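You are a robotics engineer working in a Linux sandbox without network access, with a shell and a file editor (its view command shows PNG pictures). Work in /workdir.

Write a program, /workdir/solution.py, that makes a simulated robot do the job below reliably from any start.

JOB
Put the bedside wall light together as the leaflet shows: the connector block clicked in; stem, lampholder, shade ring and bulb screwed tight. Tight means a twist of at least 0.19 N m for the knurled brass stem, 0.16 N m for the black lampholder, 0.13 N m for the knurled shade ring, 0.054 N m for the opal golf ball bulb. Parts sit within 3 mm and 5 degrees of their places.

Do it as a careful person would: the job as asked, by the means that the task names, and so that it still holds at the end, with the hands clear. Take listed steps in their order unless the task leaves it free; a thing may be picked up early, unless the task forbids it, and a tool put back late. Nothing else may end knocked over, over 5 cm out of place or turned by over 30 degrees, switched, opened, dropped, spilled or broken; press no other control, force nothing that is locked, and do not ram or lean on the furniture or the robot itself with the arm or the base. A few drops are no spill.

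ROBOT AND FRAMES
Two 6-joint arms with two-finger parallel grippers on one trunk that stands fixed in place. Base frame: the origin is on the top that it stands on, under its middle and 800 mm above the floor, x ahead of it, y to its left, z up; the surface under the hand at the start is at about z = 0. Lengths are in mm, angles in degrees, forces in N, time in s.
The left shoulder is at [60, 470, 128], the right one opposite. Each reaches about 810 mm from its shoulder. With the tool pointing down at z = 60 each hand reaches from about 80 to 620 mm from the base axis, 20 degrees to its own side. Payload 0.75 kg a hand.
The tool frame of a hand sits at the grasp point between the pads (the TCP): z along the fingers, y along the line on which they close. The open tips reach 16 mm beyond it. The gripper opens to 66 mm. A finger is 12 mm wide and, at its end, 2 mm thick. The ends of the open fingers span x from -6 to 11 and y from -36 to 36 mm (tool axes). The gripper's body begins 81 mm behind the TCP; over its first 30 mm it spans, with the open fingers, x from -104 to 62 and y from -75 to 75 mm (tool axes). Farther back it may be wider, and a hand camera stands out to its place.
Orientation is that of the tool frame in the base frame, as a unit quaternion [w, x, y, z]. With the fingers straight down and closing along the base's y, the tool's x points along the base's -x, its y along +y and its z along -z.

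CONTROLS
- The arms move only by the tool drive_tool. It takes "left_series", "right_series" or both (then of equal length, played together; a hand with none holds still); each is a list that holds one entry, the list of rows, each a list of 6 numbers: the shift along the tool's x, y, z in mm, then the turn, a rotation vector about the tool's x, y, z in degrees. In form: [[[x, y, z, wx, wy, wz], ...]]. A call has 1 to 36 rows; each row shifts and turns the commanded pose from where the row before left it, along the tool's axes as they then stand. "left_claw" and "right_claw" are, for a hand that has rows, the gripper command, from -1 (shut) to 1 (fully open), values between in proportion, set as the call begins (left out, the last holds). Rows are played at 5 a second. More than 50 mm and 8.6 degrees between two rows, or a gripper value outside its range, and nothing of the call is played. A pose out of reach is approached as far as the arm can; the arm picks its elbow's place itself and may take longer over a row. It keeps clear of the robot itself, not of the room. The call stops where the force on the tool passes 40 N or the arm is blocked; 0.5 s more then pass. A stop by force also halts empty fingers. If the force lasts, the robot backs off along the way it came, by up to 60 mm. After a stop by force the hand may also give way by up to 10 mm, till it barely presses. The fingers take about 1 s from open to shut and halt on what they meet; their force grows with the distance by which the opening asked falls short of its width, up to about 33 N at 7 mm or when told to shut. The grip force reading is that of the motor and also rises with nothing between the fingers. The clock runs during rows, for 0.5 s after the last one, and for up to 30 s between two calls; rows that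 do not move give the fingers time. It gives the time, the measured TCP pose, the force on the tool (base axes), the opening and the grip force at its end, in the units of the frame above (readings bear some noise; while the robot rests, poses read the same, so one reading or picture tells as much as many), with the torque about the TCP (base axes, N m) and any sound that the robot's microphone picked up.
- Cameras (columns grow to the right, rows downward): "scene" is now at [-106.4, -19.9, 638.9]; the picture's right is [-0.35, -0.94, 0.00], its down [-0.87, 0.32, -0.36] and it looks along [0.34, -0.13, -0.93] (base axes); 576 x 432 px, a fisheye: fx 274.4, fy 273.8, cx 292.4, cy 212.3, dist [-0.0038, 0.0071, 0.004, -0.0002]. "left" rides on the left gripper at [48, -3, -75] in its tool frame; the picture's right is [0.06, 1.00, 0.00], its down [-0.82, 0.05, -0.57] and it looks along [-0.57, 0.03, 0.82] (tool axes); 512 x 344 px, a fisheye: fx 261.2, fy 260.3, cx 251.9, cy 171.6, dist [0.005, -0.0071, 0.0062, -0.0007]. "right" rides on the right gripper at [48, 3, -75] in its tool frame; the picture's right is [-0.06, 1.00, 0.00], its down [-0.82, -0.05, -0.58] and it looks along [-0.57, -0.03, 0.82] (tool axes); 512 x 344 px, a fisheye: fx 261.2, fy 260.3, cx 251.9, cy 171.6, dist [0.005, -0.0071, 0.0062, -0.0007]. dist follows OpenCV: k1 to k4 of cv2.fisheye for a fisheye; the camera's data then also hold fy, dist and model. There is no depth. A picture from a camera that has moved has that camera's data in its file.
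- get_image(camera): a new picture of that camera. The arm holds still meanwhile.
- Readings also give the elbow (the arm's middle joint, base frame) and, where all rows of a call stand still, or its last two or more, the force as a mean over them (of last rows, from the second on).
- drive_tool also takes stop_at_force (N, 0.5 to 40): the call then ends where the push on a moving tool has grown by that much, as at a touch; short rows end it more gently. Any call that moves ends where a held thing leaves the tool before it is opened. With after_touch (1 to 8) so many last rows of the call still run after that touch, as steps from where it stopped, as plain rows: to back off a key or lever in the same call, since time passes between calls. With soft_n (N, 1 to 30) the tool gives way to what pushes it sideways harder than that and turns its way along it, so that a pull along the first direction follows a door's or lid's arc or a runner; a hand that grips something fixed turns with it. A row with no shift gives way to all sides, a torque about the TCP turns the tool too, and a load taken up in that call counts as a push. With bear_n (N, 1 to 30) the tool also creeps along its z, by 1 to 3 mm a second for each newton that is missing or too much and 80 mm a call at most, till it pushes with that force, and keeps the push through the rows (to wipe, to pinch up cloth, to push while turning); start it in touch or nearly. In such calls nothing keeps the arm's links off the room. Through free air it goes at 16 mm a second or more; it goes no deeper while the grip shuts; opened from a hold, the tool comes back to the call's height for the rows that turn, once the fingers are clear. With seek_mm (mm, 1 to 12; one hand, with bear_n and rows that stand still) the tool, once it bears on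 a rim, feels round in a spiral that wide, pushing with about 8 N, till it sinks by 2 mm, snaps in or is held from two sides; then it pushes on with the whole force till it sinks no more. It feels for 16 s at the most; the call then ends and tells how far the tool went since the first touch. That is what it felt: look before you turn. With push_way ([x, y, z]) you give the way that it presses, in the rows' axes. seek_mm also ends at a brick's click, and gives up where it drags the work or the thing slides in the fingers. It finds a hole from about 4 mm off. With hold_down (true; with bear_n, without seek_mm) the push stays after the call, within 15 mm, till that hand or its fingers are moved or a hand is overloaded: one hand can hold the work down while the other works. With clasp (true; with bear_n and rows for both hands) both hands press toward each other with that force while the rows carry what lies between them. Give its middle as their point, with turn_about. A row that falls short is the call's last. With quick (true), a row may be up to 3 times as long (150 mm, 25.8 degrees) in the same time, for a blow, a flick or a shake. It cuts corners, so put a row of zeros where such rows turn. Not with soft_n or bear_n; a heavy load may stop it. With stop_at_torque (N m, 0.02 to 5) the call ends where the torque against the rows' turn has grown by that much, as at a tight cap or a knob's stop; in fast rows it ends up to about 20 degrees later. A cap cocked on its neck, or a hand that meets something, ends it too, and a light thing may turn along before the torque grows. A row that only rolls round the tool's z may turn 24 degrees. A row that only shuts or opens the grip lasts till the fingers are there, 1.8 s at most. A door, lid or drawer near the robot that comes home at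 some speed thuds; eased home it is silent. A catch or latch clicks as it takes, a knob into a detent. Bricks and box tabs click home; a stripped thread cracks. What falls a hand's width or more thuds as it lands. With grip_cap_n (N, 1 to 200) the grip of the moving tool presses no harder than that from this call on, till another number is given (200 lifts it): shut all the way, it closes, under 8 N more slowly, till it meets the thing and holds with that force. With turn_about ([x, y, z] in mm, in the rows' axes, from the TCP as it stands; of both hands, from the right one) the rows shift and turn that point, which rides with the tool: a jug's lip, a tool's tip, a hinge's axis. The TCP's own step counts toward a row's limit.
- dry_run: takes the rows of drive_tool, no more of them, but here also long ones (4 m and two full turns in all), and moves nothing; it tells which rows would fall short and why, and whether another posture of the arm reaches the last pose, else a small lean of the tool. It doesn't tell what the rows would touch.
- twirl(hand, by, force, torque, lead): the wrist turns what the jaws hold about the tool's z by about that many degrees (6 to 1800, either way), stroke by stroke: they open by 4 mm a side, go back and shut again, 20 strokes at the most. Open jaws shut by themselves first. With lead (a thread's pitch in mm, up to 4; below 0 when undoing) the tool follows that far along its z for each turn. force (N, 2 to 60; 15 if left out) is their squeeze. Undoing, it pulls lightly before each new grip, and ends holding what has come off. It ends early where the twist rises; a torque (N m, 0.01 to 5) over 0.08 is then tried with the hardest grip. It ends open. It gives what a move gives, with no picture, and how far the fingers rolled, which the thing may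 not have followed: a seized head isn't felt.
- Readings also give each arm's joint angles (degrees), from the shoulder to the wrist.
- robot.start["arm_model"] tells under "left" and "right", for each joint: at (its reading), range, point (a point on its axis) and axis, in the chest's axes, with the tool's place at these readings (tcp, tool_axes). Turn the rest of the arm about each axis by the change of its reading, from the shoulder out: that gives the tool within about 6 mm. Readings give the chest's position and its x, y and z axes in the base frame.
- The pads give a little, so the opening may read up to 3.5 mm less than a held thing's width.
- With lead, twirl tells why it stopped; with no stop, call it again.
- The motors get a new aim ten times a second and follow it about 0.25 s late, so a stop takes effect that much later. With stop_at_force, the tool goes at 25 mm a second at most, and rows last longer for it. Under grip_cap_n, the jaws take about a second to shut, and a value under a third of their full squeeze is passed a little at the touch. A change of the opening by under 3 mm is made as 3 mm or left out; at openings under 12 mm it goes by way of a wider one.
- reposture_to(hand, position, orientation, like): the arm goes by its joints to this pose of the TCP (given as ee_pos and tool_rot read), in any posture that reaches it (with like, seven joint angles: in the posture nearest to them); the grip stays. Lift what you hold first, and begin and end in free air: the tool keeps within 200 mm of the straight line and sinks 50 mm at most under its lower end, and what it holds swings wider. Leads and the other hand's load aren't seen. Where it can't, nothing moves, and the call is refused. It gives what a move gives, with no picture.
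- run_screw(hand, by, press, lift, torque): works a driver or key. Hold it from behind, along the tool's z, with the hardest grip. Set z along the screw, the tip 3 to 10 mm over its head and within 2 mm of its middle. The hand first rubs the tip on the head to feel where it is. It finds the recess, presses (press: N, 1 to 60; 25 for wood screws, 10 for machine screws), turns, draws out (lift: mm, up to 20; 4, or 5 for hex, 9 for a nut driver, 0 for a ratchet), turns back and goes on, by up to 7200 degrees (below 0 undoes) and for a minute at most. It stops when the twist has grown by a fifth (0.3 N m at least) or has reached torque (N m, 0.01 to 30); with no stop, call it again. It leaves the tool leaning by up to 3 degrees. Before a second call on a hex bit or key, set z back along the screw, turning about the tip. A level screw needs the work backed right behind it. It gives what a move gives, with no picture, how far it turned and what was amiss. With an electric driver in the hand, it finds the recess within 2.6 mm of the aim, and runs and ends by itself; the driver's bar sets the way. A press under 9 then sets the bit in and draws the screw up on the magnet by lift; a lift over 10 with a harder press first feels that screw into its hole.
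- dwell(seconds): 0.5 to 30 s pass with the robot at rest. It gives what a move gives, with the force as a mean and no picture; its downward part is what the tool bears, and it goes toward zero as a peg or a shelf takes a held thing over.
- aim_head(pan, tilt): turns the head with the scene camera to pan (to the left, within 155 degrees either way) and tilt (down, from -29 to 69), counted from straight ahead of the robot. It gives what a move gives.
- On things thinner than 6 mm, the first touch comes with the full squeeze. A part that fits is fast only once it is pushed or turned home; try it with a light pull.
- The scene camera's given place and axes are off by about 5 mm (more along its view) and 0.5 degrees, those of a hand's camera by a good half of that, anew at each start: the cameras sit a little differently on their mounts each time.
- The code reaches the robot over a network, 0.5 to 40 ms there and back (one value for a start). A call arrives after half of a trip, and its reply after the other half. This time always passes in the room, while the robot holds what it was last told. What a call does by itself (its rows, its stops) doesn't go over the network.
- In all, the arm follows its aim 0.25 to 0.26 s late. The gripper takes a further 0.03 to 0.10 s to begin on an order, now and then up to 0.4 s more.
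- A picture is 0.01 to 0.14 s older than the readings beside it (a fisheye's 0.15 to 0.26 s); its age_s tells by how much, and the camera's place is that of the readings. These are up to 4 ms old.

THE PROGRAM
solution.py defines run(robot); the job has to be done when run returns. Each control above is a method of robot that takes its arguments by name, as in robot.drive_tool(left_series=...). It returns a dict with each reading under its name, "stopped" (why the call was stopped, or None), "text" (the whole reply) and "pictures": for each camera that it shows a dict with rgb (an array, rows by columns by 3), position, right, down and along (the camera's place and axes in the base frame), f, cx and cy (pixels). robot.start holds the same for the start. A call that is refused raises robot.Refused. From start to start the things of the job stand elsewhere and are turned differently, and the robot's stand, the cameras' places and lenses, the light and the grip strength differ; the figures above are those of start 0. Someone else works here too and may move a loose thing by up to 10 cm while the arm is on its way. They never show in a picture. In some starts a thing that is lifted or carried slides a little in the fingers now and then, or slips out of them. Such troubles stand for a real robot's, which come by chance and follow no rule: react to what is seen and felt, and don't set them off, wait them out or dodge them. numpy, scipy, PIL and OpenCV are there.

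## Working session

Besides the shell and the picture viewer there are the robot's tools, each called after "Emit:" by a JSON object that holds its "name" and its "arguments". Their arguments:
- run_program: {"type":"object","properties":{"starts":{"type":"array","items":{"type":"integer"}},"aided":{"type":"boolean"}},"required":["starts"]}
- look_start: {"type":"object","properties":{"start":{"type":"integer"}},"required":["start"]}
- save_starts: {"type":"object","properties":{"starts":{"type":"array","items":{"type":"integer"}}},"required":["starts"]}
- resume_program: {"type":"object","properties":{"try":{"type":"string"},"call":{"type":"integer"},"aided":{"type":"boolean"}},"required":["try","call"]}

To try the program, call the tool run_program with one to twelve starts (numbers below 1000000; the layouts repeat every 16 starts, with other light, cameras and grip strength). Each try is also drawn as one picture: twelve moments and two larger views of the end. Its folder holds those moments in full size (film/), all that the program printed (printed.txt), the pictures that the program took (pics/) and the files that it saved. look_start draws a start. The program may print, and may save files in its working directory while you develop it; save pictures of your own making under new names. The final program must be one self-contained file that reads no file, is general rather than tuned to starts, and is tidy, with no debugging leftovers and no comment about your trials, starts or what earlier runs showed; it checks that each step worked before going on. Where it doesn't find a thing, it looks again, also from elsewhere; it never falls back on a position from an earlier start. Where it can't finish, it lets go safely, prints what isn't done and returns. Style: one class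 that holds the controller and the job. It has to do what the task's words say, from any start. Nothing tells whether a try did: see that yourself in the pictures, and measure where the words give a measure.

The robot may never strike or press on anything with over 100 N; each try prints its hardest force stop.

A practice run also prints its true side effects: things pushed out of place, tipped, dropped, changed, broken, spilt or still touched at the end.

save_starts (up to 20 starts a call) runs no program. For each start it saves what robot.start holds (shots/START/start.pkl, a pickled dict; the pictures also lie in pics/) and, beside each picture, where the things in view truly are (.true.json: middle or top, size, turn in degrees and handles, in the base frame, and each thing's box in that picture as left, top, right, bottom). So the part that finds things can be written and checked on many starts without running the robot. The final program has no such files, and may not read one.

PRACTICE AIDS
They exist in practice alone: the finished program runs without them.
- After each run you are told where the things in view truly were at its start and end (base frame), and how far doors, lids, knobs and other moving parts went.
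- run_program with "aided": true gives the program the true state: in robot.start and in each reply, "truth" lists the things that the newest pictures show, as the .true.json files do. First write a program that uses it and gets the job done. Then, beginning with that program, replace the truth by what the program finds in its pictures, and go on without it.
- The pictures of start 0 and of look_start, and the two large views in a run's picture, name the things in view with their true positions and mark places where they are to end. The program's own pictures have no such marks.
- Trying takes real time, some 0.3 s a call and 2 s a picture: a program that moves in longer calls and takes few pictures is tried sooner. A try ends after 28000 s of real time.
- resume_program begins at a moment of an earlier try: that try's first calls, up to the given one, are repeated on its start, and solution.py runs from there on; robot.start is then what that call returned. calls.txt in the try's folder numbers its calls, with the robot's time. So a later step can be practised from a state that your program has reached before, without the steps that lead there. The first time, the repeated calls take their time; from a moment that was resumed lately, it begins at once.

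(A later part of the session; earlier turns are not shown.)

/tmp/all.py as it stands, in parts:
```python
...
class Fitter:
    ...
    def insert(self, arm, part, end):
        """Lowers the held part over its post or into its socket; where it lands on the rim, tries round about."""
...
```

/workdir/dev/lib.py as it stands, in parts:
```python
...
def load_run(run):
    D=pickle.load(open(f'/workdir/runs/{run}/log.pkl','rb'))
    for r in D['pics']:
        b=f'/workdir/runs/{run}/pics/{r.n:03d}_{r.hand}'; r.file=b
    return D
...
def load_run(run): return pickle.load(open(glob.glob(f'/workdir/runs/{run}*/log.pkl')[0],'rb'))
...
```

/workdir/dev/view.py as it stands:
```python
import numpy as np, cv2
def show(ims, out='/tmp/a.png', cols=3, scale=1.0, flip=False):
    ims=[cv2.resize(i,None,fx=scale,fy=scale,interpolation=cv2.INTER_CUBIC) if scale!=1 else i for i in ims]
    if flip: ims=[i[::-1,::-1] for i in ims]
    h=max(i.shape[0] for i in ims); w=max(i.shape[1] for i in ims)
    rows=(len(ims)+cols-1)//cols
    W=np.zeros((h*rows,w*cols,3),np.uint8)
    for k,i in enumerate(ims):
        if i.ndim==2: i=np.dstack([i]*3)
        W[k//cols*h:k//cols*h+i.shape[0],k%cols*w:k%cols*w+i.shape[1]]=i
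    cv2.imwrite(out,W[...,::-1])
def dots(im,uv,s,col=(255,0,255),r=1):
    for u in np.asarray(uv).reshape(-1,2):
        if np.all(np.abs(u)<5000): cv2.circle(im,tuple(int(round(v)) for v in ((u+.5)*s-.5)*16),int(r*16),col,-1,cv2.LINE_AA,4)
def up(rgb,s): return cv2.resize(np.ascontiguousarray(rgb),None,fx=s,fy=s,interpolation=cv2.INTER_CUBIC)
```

```bash
cd /workdir && cat src/g_search.py && cat src/e_room.py && cat src/d_shapes.py
```

```text
# --------------------------------------------------------------- searching

TABLE_TONES = np.array([.42, .15, .12])


def on_board(x, y, margin=0.):
    return (np.abs(x) < 140 - margin) & (np.abs(y) < 360 - margin)


def floor_pixels(picture, centre, half, spacing, height):
    """The pixels of a grid on a level plane; half counts its steps to each side of the centre."""
    x, y = np.mgrid[-half[0]:half[0] + 1, -half[1]:half[1] + 1] * spacing
    return project(picture, apply(inv(picture.pose), np.dstack([x + centre[0], y + centre[1], 0 * x + height])))


def cast(points, eye, centre, half, spacing, height):
    """The shape that a body covers on that grid, as seen from the eye."""
    points, half = points[points[:, 2] < eye[2] - 20], np.array(half)
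    at = eye[:2] + (points[:, :2] - eye[:2]) * (eye[2] - height) / (eye[2] - points[:, 2:])
    at = np.rint((at - centre) / spacing).astype(int) + half
    shape = np.zeros(2 * half + 1, np.uint8)
    shape[tuple(at[np.all((at >= 0) & (at <= 2 * half), 1)].T)] = 1
    return cv2.morphologyEx(shape, cv2.MORPH_CLOSE, np.ones((3, 3), np.uint8))


def mat_tones(picture):
    """The tones of the mat, the least red thing on the board; where it is out of sight, the table tells them."""
    x, y = np.mgrid[-200:141:8, -560:381:8].reshape(2, -1)
    mat, table = on_board(x, y, 8) & ((np.abs(x) > 60) | (np.abs(y) > 95)), ~on_board(x, y, -20)
    pixels = project(picture, apply(inv(picture.pose), np.c_[x, y, MAT_TOP * mat]))
    tones, seen = sample(picture.tones, pixels), shown(picture, pixels)
    if np.sum(mat & seen) < 150 and np.any(table & seen):
        return np.median(tones[table & seen], 0) - TABLE_TONES
    tones = tones[mat & seen if np.any(mat & seen) else mat]
    return np.median(tones[np.abs(tones[:, 1] - np.sort(tones[:, 1])[len(tones) // 4]) < .03], 0)


def tint_of(picture, colour):
    """How much each pixel looks like the colour, from -1 to 1; zero where the robot hides it."""
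    limits = np.array(colour.limits, np.float32)
    sums = (picture.tones - np.float32(mat_tones(picture))) @ limits[:, :3].T + limits[:, 3]
    return np.clip(sums.min(-1), -1, 1) * (picture.hidden == 0)


def tint_view(picture, part, tint, known, *grid):
    """The tint on a level grid, but for what the known points cover."""
    pixels = floor_pixels(picture, *grid)
    view = sample(tint, pixels) * shown(picture, pixels)
    if part.colour is RUDDY:
        view = cv2.morphologyEx(view, cv2.MORPH_CLOSE, np.ones((int(8 / grid[2]) | 1,) * 2, np.uint8))
    covered = cv2.dilate(cast(known, picture.pose[:3, 3], *grid), None, iterations=round(2.5 / grid[2]))
    return np.where(covered > 0, np.minimum(view, 0), view)


def patches(picture, part, tint, known, centre, half):
    """The middles and half widths of the patches of the part's colour that are about large enough."""
    spacing, height = 2.5, 24
    half = (np.array(half) / spacing).astype(int)
    view = np.uint8(tint_view(picture, part, tint, known, centre, half, spacing, height) > 0)
    stats = cv2.connectedComponentsWithStats(cv2.morphologyEx(view, cv2.MORPH_OPEN, np.ones((3, 3), np.uint8)))[2][1:]
    return [(np.r_[centre + spacing * (box[1::-1] + box[3:1:-1] / 2 - half), height], spacing * box[2:4].max() / 2)
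            for box in stats if .2 < box[4] * (spacing / part.radius) ** 2 < 20 and box[2:4].max() * spacing < 260]


def slopes_of(image):
    return np.dstack(np.gradient(cv2.GaussianBlur(image, (0, 0), 1.2)))


def poses_on(picture, part, tint, known, centre, ground, reach):
    """The poses near the centre, best first, in which the part fills a patch of its colour to its outline."""
    spacing, height, eye = np.clip(part.radius / 20, 1.2, 3), ground + 12, picture.pose[:3, 3]
    half, steps = int((1.6 * part.radius + 6) / spacing), int(reach / spacing)
    grid = centre, [half + steps] * 2, spacing, height
    view, pixels = np.maximum(tint_view(picture, part, tint, known, *grid), -.4), floor_pixels(picture, *grid)
    slopes = slopes_of(sample(picture.tones, pixels) @ np.float32(part.colour.look[:3]))
    slopes *= (shown(picture, pixels) / (np.linalg.norm(slopes, axis=-1) + .015))[..., None]
    found = []
    for rest in part.rests + part.odd:
        yaws = range(0, 360, 15) if any(rest) else range(0, 180, 6)
        for yaw in [0] if part.round and rest[1] % 180 == 0 else yaws:
            T = resting(part, rest, yaw, *centre, ground)
            body = np.float32(cast(apply(T, part.skin), eye, centre, [half] * 2, spacing, height))
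            rim, outline = cv2.dilate(body, None, iterations=int(5 / spacing) + 1) - body, slopes_of(body)
            fills = (cv2.matchTemplate(view, body / (body.sum() + 1), cv2.TM_CCORR)
                     - cv2.matchTemplate(np.maximum(view, 0), rim / (rim.sum() + 1), cv2.TM_CCORR))
            outline /= np.linalg.norm(outline, axis=-1).sum() + 1
            scores = .35 * fills + .65 * cv2.matchTemplate(slopes, outline, cv2.TM_CCORR)
            at = np.array(np.unravel_index(np.argmax(scores), scores.shape))
            found.append(Record(score=scores.max(), rest=rest, yaw=yaw, pose=shift(*(at - steps) * spacing) @ T))
    return sorted(found, key=lambda f: -f.score)


def fit_part(part, pictures, T, spread, others, reaches=(5, 3, 2, 2), pivot=None):
    """Fits a part's pose, which is near T, to pictures; others are the bodies that may hide it."""
    pivot = apply(T, part.middle) if pivot is None else pivot

    def sight(i, picture):
        view, slip = inv(picture.pose), slice(6 + 3 * i, 9 + 3 * i)
        return (picture, part.solids, lambda x: view @ shift(*x[slip]) @ nudged(T, pivot, x),
                [(solids, view @ place) for solids, place in others])

    slips = [.4] * 3 * len(pictures) if len(pictures) > 1 else []
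    fit = fit_edges([sight(*numbered) for numbered in enumerate(pictures)], np.r_[spread, slips], reaches)
    fit.pose = nudged(T, pivot, fit.x)
    return fit


def reaimed(part, pictures, fit, others, widest):
    """A ball fits whichever way its part points, so other ways are tried, up to the widest angle from the fit's."""
    ball, fits = apply(fit.pose, part.ball * UP), []
    for angle in range(22, widest + 1, 22) if part.ball and len(pictures) > 1 else ():
        for way in np.linspace(0, 360, int(16.4 * np.sin(np.radians(angle))) + 1, False):
            T = nudged(fit.pose, ball, np.r_[0, 0, 0, fit.pose[:3, :3] @ rot((0, 0, way))[:, 0] * angle])
            fits.append(fit_part(part, pictures, T, (3, 3, 3, 10, 10, 10), others, (7, 4, 2, 2), ball))
    return max([fit] + fits, key=lambda f: f.merit + 8 * (f is fit))


def fit_held(part, pictures, grip, others):
    """Fits a held part's pose in the tool's frame: near where it was, or else where it has slid to."""
    if part.watched:
        pivot, fit = PINCH, fit_part(part, pictures, grip, (1.5, 1, 1.5, 3, 4, 2), others, (8, 5, 3, 2, 2), PINCH)
    else:
        pivot, fit = None, fit_part(part, pictures, grip, (.8, .3, .15, .4, 1, .5), others, (3, 2, 2))
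    if fit.share < .8:
        spread = (3, 1, 3, 3, 6, 2) if part.watched else (3, .5, 3, 1, 6, 1)
        slid = max((fit_part(part, pictures, nudged(grip, PINCH, x), spread, others, (7, 5, 3, 2, 2), pivot)
                    for x in SLIDES), key=lambda f: f.support)
        if slid.share > fit.share + .15 and slid.support > fit.support + 4:
            fit = slid
    return reaimed(part, pictures, fit, others, 45)


def search(picture, part, known, others, grounds, near=None):
    """The places where the picture seems to show the part, best first: anywhere, or near a point.

    known holds points of other things of its colour, others are the bodies that may hide
    it, and grounds(x, y) is the height of what it would lie on.
    """
    tint, eye, found = tint_of(picture, part.colour), picture.pose[:3, 3], []
    if near is None:
        places = patches(picture, part, tint, known, (-10, -90), (185, 470))
    else:
        places = patches(picture, part, tint, known, near[:2], [part.radius + 110] * 2)
        places = [(near, part.radius)] + [place for place in places if np.linalg.norm(place[0] - near) > 25]
    for point, extent in places:
        for ground in (COVER_TOP, PLATE_TOP, MAT_TOP, 0):
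            middle = (eye + (point - eye) * (eye[2] - ground - 12) / (eye[2] - point[2]))[:2]
            if grounds(*middle) >= ground:
                break
        close = np.linalg.norm(eye - point) < 400
        guesses, fits = poses_on(picture, part, tint, known, middle, ground, 14 + max(0, extent - part.radius / 2)), []
        for guess in guesses:
            taken = [f.guess for f in fits if f.guess.rest == guess.rest]
            if guess.score > max(.2, guesses[0].score - .2) and len(taken) < 3 \
                    and all(abs(wrap(guess.yaw - other.yaw, 360 if part.round else 180)) > 40 for other in taken):
                spread = LOOSELY if close else (4, 4, 1, 2, 2, 10)
                fit = fit_part(part, [picture], guess.pose, spread, others, (6, 4, 3, 2) if close else (2, 1.5))
                fit.guess, fit.score = guess, (fit.share + guess.score) / 2
                fit.score -= (guess.rest in part.odd) * (.04 if close else .25)
                fits.append(fit)
        found += sorted(fits, key=lambda f: -f.score)[:1]
    return sorted(found, key=lambda f: -f.score)


def find_pattress(picture):
    """The likeliest pose of the bench in the base's frame, by the redness of oak, mat and table."""
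    picture.pose, centre, spacing = picture.given, (330, 0), 4
    view = sample(picture.tones[..., 1], floor_pixels(picture, centre, (85, 130), spacing, 28))
    view = np.clip(view - np.median(view), -.3, .3)
    x, y = np.mgrid[-30:31, -42:43] * spacing
    found = []
    for yaw in range(-45, 46, 3):
        u, v, _ = np.abs(np.dstack([x, y, 0 * x]) @ rot((0, 0, yaw))).transpose(2, 0, 1)
        shape = .37 * ((u < 45) & (v < 80)) - .22 * ((u < 23) & (v < 55))
        scores = cv2.matchTemplate(view, np.float32(shape), cv2.TM_CCOEFF_NORMED)
        at = np.array(np.unravel_index(np.argmax(scores), scores.shape))
        found.append((scores.max(), yaw, *(centre + spacing * (at - (55, 88)))))
    _, yaw, x, y = max(found)
    T = shift(x, y) @ turn(z=yaw)
    fit = fit_edges([(picture, BENCH[:3], lambda x: inv(picture.pose) @ T @ twist(x), ())],
                    (8, 8, .5, .1, .1, 3), (6, 4, 3, 2, 2))
    return T @ shift(*fit.x[:2]) @ turn(z=fit.x[5]) if fit.share > .5 else None


def clip_contrast(picture, side):
    """How clearly two clips show on one half of the plate, as a list that is empty where they are hidden."""
    total = 0.
    for y in CLIPS:
        pixels = floor_pixels(picture, (0, side * y), (10, 8), .5, PLATE_TOP + 1)
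        if not shown(picture, pixels).all():
            return []
        across = sample(picture.tones[..., 0], pixels).mean(0)
        total += np.ptp(across - np.linspace(across[0], across[-1], len(across)))
    return [total]


# -------------------------------------------------------------------- room

# Sections of a finger: z, its span in x, and its span in y beyond half the opening.
FINGER = np.array([[17, -1.5, 9, 0, 2], [-20, -16, 17, 3, 16], [-50, -27, 27, 5, 26], [-62, -29, 29, 6, 26],
                   [-72, -25, 25, 6, 26], [-80, -17, 17, 6, 26], [-95, -17, 17, 6, 26]])


def finger_points(opening, levels, across=3, through=2):
    """Points of both fingers in the tool's frame, by side and level."""
    sections = np.array([np.interp(-np.array(levels), -FINGER[:, 0], column) for column in FINGER.T]).T
    return np.array([[[(x, side * (opening / 2 + y), z) for x in np.linspace(x0, x1, across)
                       for y in np.linspace(y0, y1, through)] for z, x0, x1, y0, y1 in sections] for side in (-1, 1)])


# Balls (x, y, z, radius) round the gripper's rail, its cameras and the wrist.
HAND = np.array([(x, y, z, 5) for x in (-24, 0, 24) for y in np.linspace(-70, 70, 9) for z in (-86, -106)]
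                + [(48, 0, -84, 14), (-50, 0, -132, 15), (-92, 0, -120, 26), (-82, 0, -138, 26),
                   (0, 0, -125, 32), (0, 0, -165, 34), (0, 0, -200, 38)])


def hand_balls(opening):
    fingers = finger_points(opening, (16.5, 10, 3, -5, -14, -24, -36, -50, -62, -74)).reshape(-1, 3)
    return np.vstack([np.c_[fingers, np.zeros(len(fingers))], HAND])


def move_balls(T, balls):
    return np.c_[apply(T, balls[:, :3]), balls[:, 3]]


def arm_balls(arm, q, hand):
    """Balls round the whole arm, in the bench's frame; hand holds those that ride with the tool."""
    tool, elbow, wrist = forward(arm, q + joint_faults(arm, q, arm.faults))
    links = np.vstack([np.linspace(wrist, elbow, 7)[1:], np.linspace(elbow, arm.shoulder, 5)[1:]])
    return move_balls(true_base(arm, arm.faults), np.vstack([move_balls(tool, hand), np.c_[links, [38] * 10]]))


def gaps(balls, bodies, enough):
    """Each ball's distance from the nearest of the bodies, or enough where it is more."""
    least = np.full(len(balls), float(enough))
    for solids, T in bodies:
        local = apply(inv(T), balls[:, :3])
        for solid in solids:
            near = np.linalg.norm(local - solid.middle, axis=1) - balls[:, 3] < solid.radius + least
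            if near.any():
                least[near] = np.minimum(least[near], solid.distance(local[near]) - balls[near, 3])
    return least


def gap(balls, bodies, enough=40.):
    return gaps(balls, bodies, enough).min()


def cluster(balls):
    """A solid that is made of balls."""
    middle = balls[:, :3].mean(0)
    return Record(middle=middle, radius=np.max(np.linalg.norm(balls[:, :3] - middle, axis=1) + balls[:, 3]),
                  distance=lambda p: np.min(cdist(p, balls[:, :3]) - balls[:, 3], 1))


# The space round the kit's board that the arms keep out of: the tools beyond the board's
# far side and ends, the leaflet that leans there, and the table.
TOOLS = [([box((148, -385, 0), (400, -255, 32)), box((180, -365, 0), (400, -275, 420)),
           box((150, 240, 0), (400, 700, 260)), box((20, 385, 170), (160, 455, 245)),
           box((-20, 480, 0), (160, 700, 110)), box((-120, -760, 0), (400, -570, 190))], np.eye(4)),
         ([box((-38, -90, 0), (38, 90, 165))], shift(-24, -586) @ turn(z=30)),
         ([box((0, -250, 0), (200, 250, 340))], shift(140) @ turn(y=36))]
KEEP_OUT = TOOLS + [([box((-900, -900, -60), (900, 900, 0))], np.eye(4))]
MAST = [lathed([(0, 0), (50, 0), (50, 58), (42, 62), (42, 700), (0, 700)])]

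# How far a hand stays back before a grasp, how much wider than a part it opens, and how high it lifts one.
BACK, GAPE, LIFT = 45., 16., 30.

# The offsets at which a part is tried in turn till it goes in.
PECKS = [(0, 0), (0, 0)] + [(r * np.cos(a), r * np.sin(a)) for r, count in ((1.2, 5), (2.4, 7))
                            for a in np.arange(count) * 4 * np.pi / count]

# A stroke of the wrist, in degrees.
STROKE = 330.

# The point of the tool about which a held part swings, and ways in which it may have slid.
PINCH = np.array([2., 0., 10.])
SLIDES = np.array([(x, 0, z, 0, turned, 0) for x, z, turned in ((0, 0, 0), (0, 5, 0), (0, 10, 0), (4, 0, 0), (-4, 0, 0),
                                                                (8, 2, 0), (-8, 2, 0), (0, 0, 10), (0, 0, -10))], float)

# How far a loose part may be from a first guess of its pose, in mm and degrees.
LOOSELY = (5, 5, 5, 7, 7, 10)


# ------------------------------------------------------------------- bench

# The bench's frame has its origin on the table under the middle of the pattress.
MAT_TOP, PLATE_TOP, NIPPLE_TOP, COVER_TOP = 12., 32.1, 67.5, 56.
BOARD = box((-140, -360, 0), (140, 360, MAT_TOP), MAT, step=10)
PATTRESS = box((-45.3, -80.35, MAT_TOP), (45.3, 80.35, 30.5), OAK, fillet=3.5)
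PLATE = box((-23.65, -54.95, 31.6), (23.65, 54.95, PLATE_TOP), STEEL, step=3)
NIPPLE = lathed([(0, 32), (4.3, 32), (4.3, 51), (4.75, 51.5), (4.75, NIPPLE_TOP), (0, NIPPLE_TOP)], BRASS, step=2)
BENCH = [BOARD, PATTRESS, PLATE, NIPPLE]

# The cover in its place, and what stands out of the shade: the lampholder's barrel, later with the ring on it.
HOOD = box((-28, -59.8, COVER_TOP - 26), (28, 59.8, COVER_TOP), BRASS)
CROWN = [(13.6, 148), (12.6, 149), (0, 149)]
BARREL = lathed([(0, 122), (13.6, 122)] + CROWN, DARK, step=1.5, rims={1: (NONE, NONE)})
COLLAR = lathed([(0, 123.3), (21.65, 123.3), (21.65, 135.1), (13.6, 135.1)] + CROWN, DARK, step=1.5)
CLIPS = (20.5, 47.9)
DOWN = np.diag([-1., 1., -1.])

# The corner blocks round the pattress, and the wooden stand for the bulb.
FIXTURES = [box((x, y, MAT_TOP), (x + 37, y + 37, 23)) for x in (-56, 19) for y in (-91, 54)]
FIXTURES.append(box((37, -343, MAT_TOP), (63, -317, 28), fillet=5))


# ------------------------------------------------------------------- parts

# A colour has the look of its outline, and limits: sums that it keeps positive, with weights
# for the brightness, the redness and the yellowness beyond the mat's, and a constant.
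BRASSY = Record(look=BRASS, limits=[(0, -9, 10, -1.2), (0, 15, 0, -.6)])
INKY = Record(look=BLACK, limits=[(-5, 0, 0, -2), (0, 0, -10, 2), (0, 16, 0, .8)])
MILKY = Record(look=WHITE, limits=[(8, -22, 0, -.7), (6, 0, 0, -.6), (0, 40, 0, -1)])
RUDDY = Record(look=ORANGE, limits=[(4, 16, -4.8, -4.1)])


def pinches(width, heights, tilts, spin=0., point=(2, 0, 10), cost=0.):
    """Holds across a part's middle: from above at tilt 0, else tilted about the line of the jaws.

    The point of the tool's frame comes to lie on the part's axis at each of the heights.
    """
    return [Record(tool=shift(z=height) @ turn(z=spin) @ turn(y=tilt) @ pose(R=DOWN) @ inv(pose(point)),
                   width=width, tilt=abs(tilt), slant=0, cost=cost + abs(tilt) / 15 + rank + (tilt < 0))
            for rank, height in enumerate(heights) for tilt in sorted({t * way for t in tilts for way in (-1, 1)})]


def endwise(length):
    """Holds on the two ends of a round part."""
    return [Record(tool=shift(z=length / 2) @ turn(x=side) @ shift(-2, 0, -10), width=length, tilt=90, slant=0, cost=10)
            for side in (-90, 90)]


def make_part(name, colour, solids, seat, entry, holds, rests, odd=(), thread=None, spare=(), spins=24, squeeze=200,
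              bite=3, above=None, watched=0, ball=0, landmarks=(HOOD,)):
    """A part's own frame has its origin in the middle of its foot, and z upward when it is fitted.

    From above, it comes straight down to its seat. It first meets the lamp at entry, and has
    gone in once it sinks by its bite. Its holds serve to fit it, and the spare ones only to move it about. It mostly lies in
    its rests, seldom in the odd ones. Where it shows badly to the hand that holds it, it is
    watched at this angle from the vertical. Where most of it is a ball, ball is the height of
    that ball's middle. Its landmarks show where the lamp is once it has been fitted.
    """
    skin = np.vstack([solid.skin(max(1.1, solids[0].radius / 32)) for solid in solids])
    coarse = np.vstack([solid.skin(11) for solid in solids])
    middle = UP * skin[:, 2].max() / 2
    return Record(name=name, colour=colour, solids=solids, seat=seat, entry=entry, holds=holds, rests=rests,
                  odd=list(odd), thread=thread, spare=list(spare), squeeze=squeeze, bite=bite, watched=watched, ball=ball,
                  above=above or entry + 14, landmarks=[PATTRESS, *landmarks], round=spins > 2,
                  spins=[turn(z=360 * i / spins) for i in range(spins)], skin=skin, middle=middle,
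                  radius=np.linalg.norm(skin - middle, axis=1).max(), balls=np.c_[coarse, np.zeros(len(coarse))],
                  pose=None, leads=[], taker=None, secured=False, fitted=False)


def make_thread(pitch, tight, width, height, squeeze, depth=10):
    """A thread, the twists at which it is snug and tight, and the light hold along its axis that turns it."""
    return Record(pitch=pitch, snug=min(.05, .55 * tight), tight=tight, squeeze=squeeze,
                  hold=pinches(width, [height], [0], point=(0, 0, depth))[0])


def make_parts():
    """The parts in the leaflet's order."""
    level, steep, over = (0, 15, 30, 45, 60), (15, 30, 40, 50, 60, 70), (90, 105, 120, 135, 150, 165, 180)
    any_tilt, arc = (15, 30, 45, 55, 65, 75, 85), np.radians(np.arange(-15, 90, 15))
    globe = [(0, 19), (7.2, 19), (11, 24), (13.6, 30), (15.9, 36), (19.2, 42),
             *zip(22.6 * np.cos(arc), 54 + 22.6 * np.sin(arc)), (0, 76.6)]
    rim = [Record(tool=shift(61, 0, 20.5) @ turn(y=tilt) @ turn(z=side) @ pose(R=DOWN) @ shift(-3, 0, -14),
                  width=3, tilt=tilt, slant=.83, cost=(60 - tilt) / 2) for tilt in (58, 55, 52) for side in (-90, 90)]
    stem, holder = make_thread(1.5, .19, 24.5, 24, 14), make_thread(1.5, .16, 27, 36, 10)
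    ring, bulb = make_thread(2.2, .13, 43, 14, 7), make_thread(2.6, .054, 45, 54, 5, depth=4)
    levers = [box((x - 2.2, -7.1, 13.4), (x + 2.2, 7.1, 14.1), LEVER, step=2.5) for x in (-7, 0, 7)]
    return [
        make_part('connector block', RUDDY, [box((-12, -9, 0), (12, 9, 13.7), ORANGE, step=2)] + levers,
                  shift(0, np.mean(CLIPS), PLATE_TOP) @ turn(z=90), 5, pinches(18, (10.5, 12), level[:3]),
                  [(0, 0)], [(90, 0), (0, 90), (180, 0)], spins=2, bite=1.5, landmarks=BENCH[2:],
                  spare=pinches(18, (10,), (45, 60)) + pinches(24, (11,), level, 90)
                  + pinches(18, (7,), (45, 60) + over, point=(2, 0, 15.5), cost=2)
                  + pinches(24, (7,), (45, 60) + over, 90, point=(2, 0, 15.5), cost=2)),
        make_part('brass cover', BRASSY,
                  [box((-59.8, -28, 0), (59.8, 28, 26), BRASS),
                   lathed([(0, 25), (5.2, 25), (5.2, 26), (0, 26)], step=2, rims={2: (HOLE, HOLE)})],
                  shift(z=COVER_TOP - 26) @ turn(z=90), 12.5, pinches(56, (16,), level), [(0, 0)], spins=2,
                  above=51),
        make_part('stem', BRASSY,
                  [lathed([(0, 0), (12.1, 0), (12.1, 39.5), (4.15, 39.5), (4.15, 55), (0, 55)], BRASS, step=2,
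                          rims={2: (BRASS, CREASE), 4: (BRASS, CREASE)})],
                  shift(z=COVER_TOP), 11.5, [stem.hold], [(0, 0), (0, 90)], [], stem,
                  pinches(24.5, (24,), steep) + pinches(24.5, (20, 30, 10), over[:2], cost=2) + endwise(55), bite=2),
        make_part('cup', BRASSY,
                  [lathed([(5.8, .5), (21.7, .5), (21.7, 16), (18.9, 16), (18.9, 3), (5.8, 3)], BRASS, step=2,
                          rims={3: (CREASE, CREASE)})],
                  shift(z=96), 15, pinches(44, (10.5, 12.5), level), [(0, 0)], [(0, 90), (0, 180)],
                  spare=pinches(44, (6,), over) + endwise(16)),
        make_part('lampholder', INKY,
                  [lathed([(0, 0), (14.7, 0), (14.7, 17.9), (19.9, 17.9), (19.9, 21.2), (14, 21.2), (14, 49.4),
                           (13.2, 50.2), (0, 50.2)], BLACK, step=2)],
                  shift(z=99), 12, [holder.hold], [(0, 0), (0, 102)], [(0, 75), (0, 180)], holder,
                  pinches(27, (34, 38), steep) + pinches(39, (19.5,), (50, 60, 70) + over, cost=4) + endwise(50),
                  bite=2),
        make_part('shade', MILKY,
                  [lathed([(15.4, 0), (24, 0), (70, 21.8), (68.2, 22.1), (68.2, 24.2), (24, 1.7), (15.4, 1.7)],
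                          rims={3: (NONE, WHITE), 4: (WHITE, NONE), 6: (WHITE, DARK)})],
                  shift(z=120), 29, rim, [(0, 0)], bite=6, watched=35, landmarks=[HOOD, BARREL]),
        make_part('shade ring', INKY,
                  [lathed([(14.4, 1), (21.6, 1), (21.6, 12.9), (14.4, 12.9)], BLACK, step=2, rims={3: (BLACK, CREASE)})],
                  shift(z=122.2), 27, [ring.hold], [(0, 0), (0, 30)], [(0, 90)], ring,
                  pinches(43, (10, 12), level) + endwise(13), landmarks=[HOOD, COLLAR]),
        make_part('bulb', MILKY,
                  [lathed(globe, OPAL, step=2), lathed([(0, 0), (3.3, 0), (6.3, 3), (6.3, 19), (0, 19)], METAL, step=2)],
                  shift(z=132), 17, [bulb.hold] + pinches(45, (54,), any_tilt, point=(2, 0, 5))
                  + pinches(45, (54,), any_tilt, point=(3, 0, 10), cost=4), [(0, 73), (0, 60), (0, 92)], [], bulb,
                  pinches(45, (54,), over[:2], point=(3, 0, 10)), squeeze=15, bite=6, watched=65, ball=54)]


def resting(part, rest, yaw, x, y, ground):
    """The part's pose when it lies in one of its rests with its middle over x, y."""
    T = shift(x, y) @ turn(z=yaw) @ turn(*rest) @ shift(*-part.middle)
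    return shift(z=ground - np.min(part.skin @ T[2, :3]) - T[2, 3]) @ T


def nudged(T, pivot, x):
    """The pose T, shifted and turned about a pivot along the outer frame's axes."""
    return pose(pivot + x[:3], rot(x[3:6])) @ shift(*-pivot) @ T


def squared(part, T):
    """The same pose of a round part, spun so that its y lies level."""
    return T @ turn(z=heading(-T[2, :2])) if part.round and abs(T[2, 2]) < .995 else T


def tilt_of(T):
    return angle_between(T[:3, 2], UP)
```

```bash
cd /workdir && cat dev/devbase.py && cat dev/l.sh && cat b.sh && cat dev/lib.py | head -90
```

```text
import pickle, time, traceback, base64, zlib, sys
np.set_printoptions(precision=1, suppress=True, linewidth=250, floatmode='fixed')
CHECKPOINT = None
class Spy:
    def __init__(s, robot):
        s.r = robot; s.start = robot.start; s.Refused = robot.Refused; s.calls = []; s.truth = {}; s.fresh = set(); s.see(robot.start); s.base = 0; s.dev = None
    def see(s, r):
        t = r.get('truth') or []
        t = t['things'] if isinstance(t, dict) else t
        if t and r.get('pictures'): s.fresh = {x['name'] for x in t}
        for x in t: s.truth[x['name']] = x
    def __getattr__(s, name):
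        def call(**k):
            try: r = getattr(s.r, name)(**k)
            except s.Refused as e:
                s.dev.say('REFUSED', name, e); s.calls.append((name, k, {'refused': str(e)})); raise
            s.see(r)
            if name == 'get_image': s.last = r['pictures'][k['camera']]
            s.calls.append((name, k, {a: b for a, b in r.items() if a not in ('pictures', 'truth')}))
            if r.get('stopped') or r.get('heard'): s.dev.say('!!', r.get('stopped'), '|', r.get('heard'))
            return r
        return call
    def true(s, word):
        return ([v for k, v in s.truth.items() if k.endswith(word)] + [None])[0]
WORD = {'brass cover': 'cover', 'lampholder': 'black lampholder', 'shade ring': 'ring', 'shade': 'dish shade'}
def brief(v):
    if isinstance(v, np.ndarray) and v.shape == (4, 4): return '<%s t%.1f h%.0f>' % (v[:3, 3], tilt_of(v), heading(v[:3, 2] if 10 < tilt_of(v) < 170 else v[:3, 0]))
    if isinstance(v, Record):
        if hasattr(v, 'side'): return v.hand
        if hasattr(v, 'name'): return v.name
        if hasattr(v, 'share'): return 'fit(%.2f of %d x%s%s)' % (v.share, v.count, v.x[:6], ' score %.2f' % v.score if hasattr(v, 'score') else '')
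        if hasattr(v, 'final'): return 'move(%s %s tilt %d w %d final %s %s -> %s)' % (v.part.name, v.arm.hand, v.hold.tilt, v.hold.width, v.final, brief(v.start), brief(v.end))
        return 'rec'
    if isinstance(v, (float, np.floating)): return '%.1f' % v
    if isinstance(v, (tuple, list)): return '(' + ','.join(brief(x) for x in v[:4]) + ')'
    return str(v)[:80]
LOGGED = 'make_room find_bench learn_arms track_lamp survey locate find measure_held watch choose_move confirm pick carry hover lower release withdraw put_down insert press click_in stroke tighten regrip reach_thread screw install inspect recover fit park shut'.split()
LOGGED += [n for n in 'finish examine'.split() if hasattr(Fitter, n)]
class Dev(Fitter):
    def __init__(s, robot):
        s.spy = Spy(robot); s.spy.dev = s; s.pics = []; s.out = open('log.txt', 'w'); s.depth = 0; s.marks = {}; s.t0 = time.process_time()
        if CHECKPOINT:
            c = pickle.loads(zlib.decompress(base64.b64decode(CHECKPOINT))); now = robot.start; s.spy.start = c['start']; Fitter.__init__(s, s.spy); s.spy.base = c['n']; s.spy.truth = dict(c['truth'], **s.spy.truth)
            for a, d in zip(s.arms, c['arms']): vars(a).update(d); a.held = a.held and [p for p in s.parts if p.name == a.held][0]
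            for p, d in zip(s.parts, c['parts']): vars(p).update(d)
            s.parts[0].seat[1, 3] = c['clip']; s.scenery = KEEP_OUT + [(BENCH + FIXTURES, np.eye(4))]; s.landmarks = ([BENCH[1:]] + [p.landmarks for p in s.parts if p.fitted])[-1]; [vars(p).update(pose=p.seat) for p in s.parts if p.fitted and p.thread]; s.note(now); s.resumed = True
        else: Fitter.__init__(s, s.spy); s.resumed = False
        for name in LOGGED:
            if hasattr(s, name): setattr(s, name, s.wrap(name, getattr(s, name)))
    def n(s): return s.spy.base + len(s.spy.calls)
    fails = 5
    def recover(s, move):
        s.fails -= 1; Fitter.recover(s, move)
        if s.fails <= 0: s.mark('stop'); raise RuntimeError('dev: too many setbacks')
    def say(s, *a): print('%4d %4.0f' % (s.n(), s.reply['time']), ' ' * s.depth + ' '.join(str(x) for x in a), file=s.out, flush=True)
    def mark(s, tag):
        start = dict(s.spy.start); start['pictures'] = {k: dict(v, rgb=v['rgb'][:8, :8]) for k, v in start['pictures'].items()}
        s.marks[s.n()] = dict(tag=tag, n=s.n(), start=start, truth=dict(s.spy.truth), clip=s.parts[0].seat[1, 3],
                              arms=[dict(vars(a), held=a.held and a.held.name) for a in s.arms], parts=[{k: getattr(p, k) for k in ('pose', 'leads', 'fitted', 'secured')} for p in s.parts])
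        s.marks[s.n()] = pickle.loads(pickle.dumps(s.marks[s.n()])); s.say('== MARK', tag)
    def wrap(s, name, f):
        def g(*a, **k):
            if name == 'park' and a[0].parked: return f(*a, **k)
            if name in ('find', 'inspect'): s.mark(name + ' ' + a[0].name)
            big = name in ('find_bench learn_arms locate find pick put_down insert click_in screw install inspect recover fit reach_thread track_lamp'.split())
            if big: s.say('>', name, *[brief(x) for x in a])
            s.depth += 1; t = time.process_time()
            try: r = f(*a, **k)
            except RuntimeError as e:
                s.depth -= 1
                if not hasattr(e, 'told'): e.told = 1; s.say('XX', name, e, *[s.state(x) for x in a if hasattr(x, 'side')])
                raise
            s.depth -= 1; extra = [s.state(x) for x in a if hasattr(x, 'side')] if name not in ('park', 'track_lamp') else []
            if name in ('locate', 'inspect', 'confirm', 'regrip'): extra += [s.versus(x) for x in a if hasattr(x, 'name')]
            if name in ('measure_held', 'watch'): extra = [s.versus(a[0].held), 'grip', brief(a[0].grip)]
            if name == 'survey': extra = ['\n' + ' ' * 14 + s.versus(p) + ' leads %d' % len(p.leads or ()) for p in s.parts if not p.fitted]
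            if name == 'learn_arms': extra = ['\n   %s %d %s' % (x.hand, len(x.sightings), x.faults) for x in s.arms] + ['clip', s.parts[0].seat[1, 3]]
            if name == 'find_bench': extra = [brief(inv(s.arms[0].base))]
            t = time.process_time() - t
            s.say('<' if big else '-', name, '' if r is None else brief(r), *extra, 'cpu %.0f' % t if t > 3 else ''); return r
        return g
    def bench(s):
        t = s.spy.true('pattress')
        return t and shift(*t['centre'][:2]) @ turn(z=wrap(t['yaw'] + 90, 180))
    def true(s, part):
        t = s.spy.true(WORD.get(part.name, part.name))
        return t and s.bench() is not None and (apply(inv(s.bench()), t['centre']), t['yaw'], t['tilt'], t['name'] in s.spy.fresh)
    def versus(s, part):
        t = s.true(part)
        if part.pose is None: return '%s: unknown; true %s' % (part.name, t and t[0])
        m = apply(part.pose, part.middle); text = '%s: mine %s t%.1f' % (part.name, m, tilt_of(part.pose))
        return text + (' ERR%s %s t%d y%d' % ('' if t[3] else '(stale)', m - t[0], t[2], t[1]) if t else '')
    def state(s, arm):
        T = s.tool(arm); extra = ''
        if arm.held: H = T @ arm.grip; extra = ' foot %s t%.1f' % (H[:3, 3], tilt_of(H))
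        return '[%s %s t%.0f r%.0f%s o%.1f F%s tw%.2f]' % (arm.hand[0], T[:3, 3], 180 - tilt_of(T), arm.sense * arm.q[5], extra, arm.opening, arm.force, arm.twist)
    def keep(s, p, arm):
        s.pics.append(Record(png=cv2.imencode('.png', s.spy.last['rgb'])[1], data={k: v for k, v in s.spy.last.items() if k != 'rgb'}, n=s.n(), hand=arm.hand if arm else 'scene', pose=p.pose,
                             hidden=cv2.imencode('.png', p.hidden)[1], poses={x.name: x.pose for x in s.parts}, truth=dict(s.spy.truth), fresh=set(s.spy.fresh), fitted=[x.name for x in s.parts if x.fitted],
                             **(dict(q=p.q, opening=arm.opening, mount=true_mount(arm), held=arm.held and arm.held.name, grip=arm.grip, sighted=arm.sighted, sightings=len(arm.sightings)) if arm else {})))
    def snap(s, arm):
        k = len(arm.sightings); p = Fitter.snap(s, arm); s.keep(p, arm)
        s.say('. snap', arm.hand, p.pose[:3, 3], 'SIGHT' if len(arm.sightings) > k else '', 'sd', np.round(np.sqrt(np.diag(arm.doubt)[12:14]), 1), arm.faults[12:14], arm.sighted); return p
    def fit_part(s, part, pictures, T, spread, *a):
        f = Fitter.fit_part(s, part, pictures, T, spread, *a)
        if spread[0] <= 2: s.say('  fit', part.name, brief(T), '->', brief(f.pose), '%.2f of %d' % (f.share, f.count))
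        return f
    def roll(s, arm, angle, pace, **k):
        r = Fitter.roll(s, arm, angle, pace, **k)
        if pace < 5: s.say('  roll to %.1f at %.1f tw %.2f' % (angle, arm.sense * arm.q[5], arm.twist))
        return r
    def send(s, arm, *a, **k):
        r = Fitter.send(s, arm, *a, **k)
        if sys._getframe(1).f_code.co_name == 'press': s.say('  push', s.state(arm))
        return r
    def overview(s):
        p = Fitter.overview(s); s.keep(p, None); return p
    def save(s): pickle.dump(dict(pics=s.pics, calls=s.spy.calls, marks=s.marks, base=s.spy.base), open('log.pkl', 'wb'))
    def find_bench(s):
        if not s.resumed: Fitter.find_bench(s)
    def learn_arms(s):
        if not s.resumed: Fitter.learn_arms(s)
    def survey(s):
        if s.resumed and not s.spy.calls and not s.marks: return
        Fitter.survey(s)
    def fit(s, part):
        if part.fitted: return
        if s.parts.index(part) >= s.upto: s.mark('stop'); raise RuntimeError('dev stop')
        Fitter.fit(s, part); s.save()
    upto = 99
def run(robot):
    d = Dev(robot)
    try: main(d)
    except Exception: d.say(traceback.format_exc()); print(traceback.format_exc()[-600:])
    d.say('cpu', time.process_time() - d.t0); d.save()
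def main(d): d.work()
#!/bin/bash
# l.sh RUN FROM TO : log lines between call numbers, without the noise
awk -v a=${2:-0} -v b=${3:-99999} '$1+0>=a && $1+0<=b && $1 ~ /^[0-9]+$/' /workdir/runs/$1*/log.txt | grep -v -E "${X:-snap|- park|track_lamp|> (pick|install|find|locate|insert)|< (find|pick|install|insert|put_down|screw|fit)|- (withdraw|survey|release)}" | sed -E 's/ +/ /g; s/\[ /[/g' | cut -c1-${W:-190}
#!/bin/bash
# b.sh exp.py -> builds solution.py with the dev helpers and an experiment
cd /workdir; cat src/[a-y]_*.py dev/devbase.py "$@" > solution.py; python3 -m py_compile solution.py
import sys, pickle, glob, json, time
sys.path.insert(0,'/workdir/dev')
open('/tmp/all.py','w').write(''.join(open(f).read() for f in sorted(glob.glob('/workdir/src/[a-y]_*.py'))))
exec(compile(open('/tmp/all.py').read(),'/tmp/all.py','exec'))
from view import *
np.set_printoptions(precision=2,suppress=True,linewidth=170)
def draw(im,pic,solids,T,s,others=(),col=(255,0,255),r=.8):
    e=visible_edges(pic,solids,T,others)
    if len(e): dots(im,project(pic,apply(T,e[:,:3])),s,col,r)
def qmat(q): return Rotation.from_quat([q[1],q[2],q[3],q[0]]).as_matrix()
def fit_dims(make,d,items,iters=6,spread=(10,10,10,4,4,4),reach=3,prior=3.,verbose=True,basis=None):
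    """items: list of [pic,T,others]; T is refined in place within spread. make(d)->solids"""
    d=np.array(d,float); d0=d.copy(); n=len(d); spread=np.array(spread,float)
    for it in range(iters):
        S=make(d); H=np.eye(n)/prior**2; g=(d0-d)/prior**2; sh=[]
        Sd=[make(d+1e-3*k) for k in np.eye(n)]
        for item in items:
            pic,T,oth=item
            f=fit_edges([(pic,S,lambda x:T@twist(x),oth)],spread,reaches=(reach,2)); T=item[1]=T@twist(f.x); sh.append(f.share)
            eye=inv(T)[:3,3]; e=np.vstack([s.edges(eye) for s in S]); P=apply(T,e[:,:3])
            ok=shown(pic,project(pic,P))&in_sight(P,[(S,T)]+list(oth))
            E=[np.vstack([s.edges(eye) for s in SS]) for SS in Sd]
            if any(len(x)!=len(e) for x in E) or ok.sum()<8: continue
            e=e[ok]; at,nn=marks(pic,move_edges(T,e)); o,c=find_edges(pic,at,nn,e[:,9:],reach)
            A=np.array([np.sum((project(pic,apply(T,x[ok,:3]))-at)*nn,1)*1e3 for x in E]+[np.sum((project(pic,apply(T@twist(x),e[:,:3]))-at)*nn,1)*100 for x in .01*np.eye(6)]).T
            w=c/(1+(o/(reach/2))**2)**2*(np.abs(A).max(1)<30); M=A.T@(A*w[:,None]); v=A.T@(w*o); K=M[:n,n:]@np.linalg.inv(M[n:,n:]+np.diag(spread**-2))
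            H+=M[:n,:n]-K@M[n:,:n]; g+=v[:n]-K@v[n:]
        d=d+np.linalg.solve(H,g)
    if verbose: print(d,'sd',np.sqrt(np.diag(np.linalg.inv(H))),'share',np.mean(sh).round(2),np.min(sh).round(2))
    return d
def crop(pic,centre,half,n=300,gamma=.7,draws=()):
    """upright pinhole crop about a bench point"""
    c=apply(inv(pic.pose),centre); z=unit(c); x=unit(np.cross(z,pic.pose[2,:3]+1e-3*np.array([0,1,0]))); y=np.cross(z,x); g=np.linspace(-half,half,n); u,v=np.meshgrid(g,g)
    im=(255*(cv2.remap(pic.rgb,project(pic,c+u[...,None]*x+v[...,None]*y).astype(np.float32),None,cv2.INTER_CUBIC).clip(0,255)/255)**gamma).astype(np.uint8)
    for S,T,*oth in draws:
        T=inv(pic.pose)@T; P=apply(T,visible_edges(pic,S,T,*oth)[:,:3]); P=P*(np.linalg.norm(c)/(P@z))[:,None]
        dots(im,(np.c_[P@x,P@y]/half+1)*(n-1)/2,1,(255,0,255),.9)
    return im
def fit_shape(make,d,groups,iters=8,reach=3,prior=2.,spread=(5,5,5,4,4,4)):
    """groups: [T_bench, pictures]; shared dims d"""
    d=np.array(d,float)+.013; d0=d.copy(); n=len(d); spread=np.array(spread,float)
    for it in range(iters):
        S=make(d); H=np.eye(n)/prior**2; g=(d0-d)/prior**2; sh=[]; Sd=[make(d+1e-3*k) for k in np.eye(n)]
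        for item in groups:
            T0=item[0]
            f=fit_edges([(p,S,lambda x,p=p:inv(p.pose)@T0@twist(x),()) for p in item[1]],spread,reaches=(reach,2) if it else (8,6,4,3)); item[0]=T0@twist(f.x); sh.append(f.share)
            M=np.zeros((n+6,n+6)); v=np.zeros(n+6)
            for pic in item[1]:
                T=inv(pic.pose)@item[0]; eye=inv(T)[:3,3]; e=np.vstack([s.edges(eye) for s in S]); P=apply(T,e[:,:3])
                ok=shown(pic,project(pic,P))&in_sight(P,[(S,T)]); E=[np.vstack([s.edges(eye) for s in SS]) for SS in Sd]
                if any(len(x)!=len(e) for x in E) or ok.sum()<8: continue
                e=e[ok]; at,nn=marks(pic,move_edges(T,e)); o,c=find_edges(pic,at,nn,e[:,9:],reach)
                A=np.array([np.sum((project(pic,apply(T,x[ok,:3]))-at)*nn,1)*1e3 for x in E]+[np.sum((project(pic,apply(T@twist(x),e[:,:3]))-at)*nn,1)*100 for x in .01*np.eye(6)]).T
                w=c/(1+(o/(reach/2))**2)**2*(np.abs(A).max(1)<30); M+=A.T@(A*w[:,None]); v+=A.T@(w*o)
            K=M[:n,n:]@np.linalg.inv(M[n:,n:]+np.diag(spread**-2)); H+=M[:n,:n]-K@M[n:,:n]; g+=v[:n]-K@v[n:]
        d=d+np.linalg.solve(H,g)
    print(d,'sd',np.sqrt(np.diag(np.linalg.inv(H))),'share',np.round(sh,2))
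    for T,_ in groups: print('   at',T[:3,3],'tilt %.1f'%angle_between(T[:3,2],UP),'head %.0f'%heading(T[:3,2]))
    return d
from PIL import Image
def load_run(run):
    D=pickle.load(open(f'/workdir/runs/{run}/log.pkl','rb'))
    for r in D['pics']:
        b=f'/workdir/runs/{run}/pics/{r.n:03d}_{r.hand}'; r.file=b
    return D
def load_pic(r):
    if hasattr(r,'png'): d=dict(r.data); d['rgb']=cv2.imdecode(r.png,1)
    else: d=json.load(open(r.file+'.json')); d['rgb']=np.array(Image.open(r.file+'.png').convert('RGB'))
    p=develop(d); p.pose=r.pose
    if r.hand!='scene': p.q=r.q; hide_fingers(p,r.mount,r.opening)
    return p
PARTS={p.name:p for p in make_parts()}
def overlay(r,names=None,s=1.5,gamma=.6):
    p=load_pic(r); im=up((255*(p.rgb/255)**gamma).astype(np.uint8),s)
    for n,T in r.poses.items():
        if T is not None and (names is None or n in names): draw(im,p,PARTS[n].solids,inv(p.pose)@T,s)
    cv2.drawContours(im,[(c*s).astype(np.int32) for c in cv2.findContours(p.hidden,1,1)[0]],-1,(0,255,0),1)
    im=np.ascontiguousarray(im[::-1,::-1]) if r.hand!='scene' else im; cv2.putText(im,str(r.n),(5,20),0,.6,(255,255,0),2); return im
def load_run(run): return pickle.load(open(glob.glob(f'/workdir/runs/{run}*/log.pkl')[0],'rb'))
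def load_pic(r):
    d=dict(r.data); d['rgb']=cv2.imdecode(r.png,1); p=develop(d); p.pose=r.pose
    if r.hand!='scene': p.q=r.q
    if hasattr(r,'hidden'): p.hidden=cv2.imdecode(r.hidden,0)
    elif r.hand!='scene': hide_fingers(p,r.mount,r.opening)
    return p
def offline(D,n):
    c=D['marks'][n]; s=Fitter(Record(start=c['start'],Refused=KeyError))
    for a,d in zip(s.arms,c['arms']): vars(a).update(d); a.held=a.held and [p for p in s.parts if p.name==a.held][0]
    for p,d in zip(s.parts,c['parts']): vars(p).update(d)
    s.parts[0].seat[1,3]=c['clip']; s.scenery=KEEP_OUT+[(BENCH+FIXTURES,np.eye(4))]; s.landmarks=([BENCH[1:]]+[p.landmarks for p in s.parts if p.fitted])[-1]; return s
```

```bash
cd /workdir && ls runs/029_start24 && grep -l "out of reach" runs/02*/calls.txt runs/02*/log.txt 2>/dev/null | head -20; grep -h "out of reach\|would meet" runs/029_start24/log.txt | head -8 | cut -c1-400
```

```text
calls.txt
film
film.png
log.pkl
log.txt
pics
printed.txt
solution.py
```

```bash
cd /workdir && cat > /tmp/t1.py <<'E'
import pickle,glob,re,collections,sys
sys.path.insert(0,'dev')
exec(open('dev/lib.py').read())
cnt=collections.Counter(); ex={}
for f in sorted(glob.glob('runs/02[6-9]*/log.pkl')):
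    D=pickle.load(open(f,'rb'))
    for i,(name,k,r) in enumerate(D['calls']):
        t=r.get('text') or r.get('refused')
        head=t.split('time:')[0].strip()
        key=re.sub(r'-?\d+(\.\d+)?','N',head)[:260]
        cnt[key]+=1; ex.setdefault(key,[]).append((f.split('/')[1],i+1,r.get('stopped')))
for k,c in cnt.most_common(): print(c,repr(k),ex[k][0], sorted({e[0] for e in ex[k]}) if c<100 else '')
E
python3 /tmp/t1.py | cut -c1-520
```

```text
13972 '' ('026_start1', 1, None) 
4612 'taken' ('026_start1', 7, None) 
```

```bash
cd /workdir && cat > /tmp/t1.py <<'E'
import pickle,glob,re,collections,sys
sys.path.insert(0,'dev')
exec(open('dev/lib.py').read())
cnt=collections.Counter(); ex={}
for f in sorted(glob.glob('runs/02[6-9]*/log.pkl')):
    D=pickle.load(open(f,'rb'))
    for i,(name,k,r) in enumerate(D['calls']):
        t=r.get('text') or r.get('refused')
        lines=[l for l in t.split('\n') if not re.match(r'(time|left_|right_|chest|head|taken|picture|age)',l.strip()) and l.strip()]
        for l in lines:
            key=re.sub(r'-?\d+(\.\d+)?','N',l)[:200]
            cnt[key]+=1; ex.setdefault(key,[]).append((f.split('/')[1],i+1,r.get('stopped')))
for k,c in cnt.most_common(30): print(c,repr(k),ex[k][0], sorted({e[0] for e in ex[k]}) if c<100 else '')
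D=load_run('029_start24')
for i,(name,k,r) in enumerate(D['calls']):
    if 'out of reach' in (r.get('text') or ''): print(i+1,r.keys(),r['text'][:600]); break
E
python3 /tmp/t1.py | cut -c1-620
```

```text
7628 "left joints allow a turn about the tool's z of: [N, N]" ('026_start1', 1, None) 
6280 "right joints allow a turn about the tool's z of: [N, N]" ('026_start1', 2, None) 
683 'stops so far: N, the hardest at N N' ('026_start7', 112, 'stopped in row 5 (right hand): the force on the tool passed its limit at 40 N (the readings are from after the stop); the commanded pose is now the measured one') 
139 'stopped in row N (right hand): the torque grew by the amount asked; the commanded pose is now the measured one' ('026_start1', 256, 'stopped in row 32 (right hand): the torque grew by the amount asked; the commanded pose is now the measured one') 
134 'stopped in row N (left hand): the torque grew by the amount asked; the commanded pose is now the measured one' ('026_start13', 201, 'stopped in row 32 (left hand): the torque grew by the amount asked; the commanded pose is now the measured one') 
46 'right hand out of reach, approached as far as the arm can: row N (row N: the arm would meet the other arm; short by N mm and N degrees)' ('028_start30', 506, None) ['028_start30', '029_start24']
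29 'heard: snap' ('026_start1', 58, None) ['026_start1', '026_start13', '026_start2', '026_start3', '026_start4', '026_start5', '026_start6', '026_start7', '027_start10', '027_start12', '027_start14', '027_start8', '027_start9', '028_start24', '028_start25', '028_start26', '028_start27', '028_start28', '028_start30', '028_start35', '028_start38', '029_start17', '029_start18', '029_start20', '029_start21', '029_start23', '029_start24', '029_start28', '029_start35']
9 'right hand out of reach, approached as far as the arm can: row N (row N: joint N at its end (N is at the shoulder); short by N mm and N degrees)' ('026_start6', 255, None) ['026_start6', '029_start24']
7 'heard: thud' ('027_start10', 717, None) ['027_start10', '027_start14', '027_start8', '028_start24', '029_start24']
4 'stopped in row N (right hand): the force on the tool passed its limit at N N (the readings are from after the stop); the commanded pose is now the measured one' ('026_start7', 112, 'stopped in row 5 (right hand): the force on the tool passed its limit at 40 N (the readings are from after the stop); the commanded pose is now the measured one') ['026_start7', '027_start10', '029_start28']
4 'stopped in row N (left hand): the force on the tool passed its limit at N N (the readings are from after the stop); the commanded pose is now the measured one' ('027_start11', 44, 'stopped in row 4 (left hand): the force on the tool passed its limit at 42 N (the readings are from after the stop); the commanded pose is now the measured one') ['027_start11']
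3 'stopped in row N (right hand): the held thing left the tool; the commanded pose is now the measured one' ('028_start26', 456, 'stopped in row 18 (right hand): the held thing left the tool; the commanded pose is now the measured one') ['028_start26', '029_start24']
3 'stopped in row N (right hand): the force on the tool passed its limit at N N (the readings are from after the stop) (hand on the other arm); the commanded pose is now the measured one' ('029_start24', 581, 'stopped in row 13 (right hand): the force on the tool passed its limit at 40 N (the readings are from after the stop) (hand on the other arm); the commanded pose is now the measured one') ['029_start24']
2 "right hand out of reach, approached as far as the arm can: row N (row N: the arm would meet the robot's body; short by N mm and N degrees)" ('027_start10', 815, None) ['027_start10']
2 'stopped in row N (left hand): the held thing left the tool; the commanded pose is now the measured one' ('028_start24', 310, 'stopped in row 7 (left hand): the held thing left the tool; the commanded pose is now the measured one') ['028_start24', '029_start18']
1 "right hand out of reach, approached as far as the arm can: row N (row N: the arm can't take that pose from this posture; short by N mm and N degrees)" ('027_start10', 191, None) ['027_start10']
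1 'heard: thud, thud, thud' ('027_start9', 194, None) ['027_start9']
1 'left hand out of reach, approached as far as the arm can: row N (row N: the arm would meet the other arm; short by N mm and N degrees)' ('028_start30', 504, None) ['028_start30']
571 dict_keys(['stopped', 'text', 'time', 'left_ee_pos', 'left_tool_rot', 'left_wrist_force', 'left_moment', 'left_opening', 'left_grasp_force', 'left_joint angles', 'left_elbow', 'right_ee_pos', 'right_tool_rot', 'right_wrist_force', 'right_moment', 'right_opening', 'right_grasp_force', 'right_joint angles', 'right_elbow', 'right hand out of reach, approached as far as the arm can', "right joints allow a turn about the tool's z of", 'chest position', 'chest axes', 'head pan, tilt']) time: 1179.1
left_ee_pos: [0.0, 282.3, 233.8]
left_tool_rot: [0.005, 0.806, 0.592, -0.002]
left_wrist_force: [-0.2, -1.1, 0.0]
left_moment: [0.0, -0.03, -0.04]
left_opening: 65.4
left_grasp_force: 0.0
left_joint angles: [108.2, -31.1, 0.0, 117.7, -0.4, 93.0, 0.7]
left_elbow: [92.1, 569.0, 416.0]
right_ee_pos: [324.2, -296.5, 219.3]
right_tool_rot: [-0.324, -0.455, 0.809, -0.183]
right_wrist_force: [0.4, -0.5, -4.9]
right_moment: [0.29, -0.23, 0.06]
right_opening: 42.2
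right_grasp_force: 13.6
right_joint angles: [41.0, 17.3, 0.0, 79.0, -15.0, 125.0, -21.8]
right_elbow: [169.9, -374.0, 397.0]
ri
```

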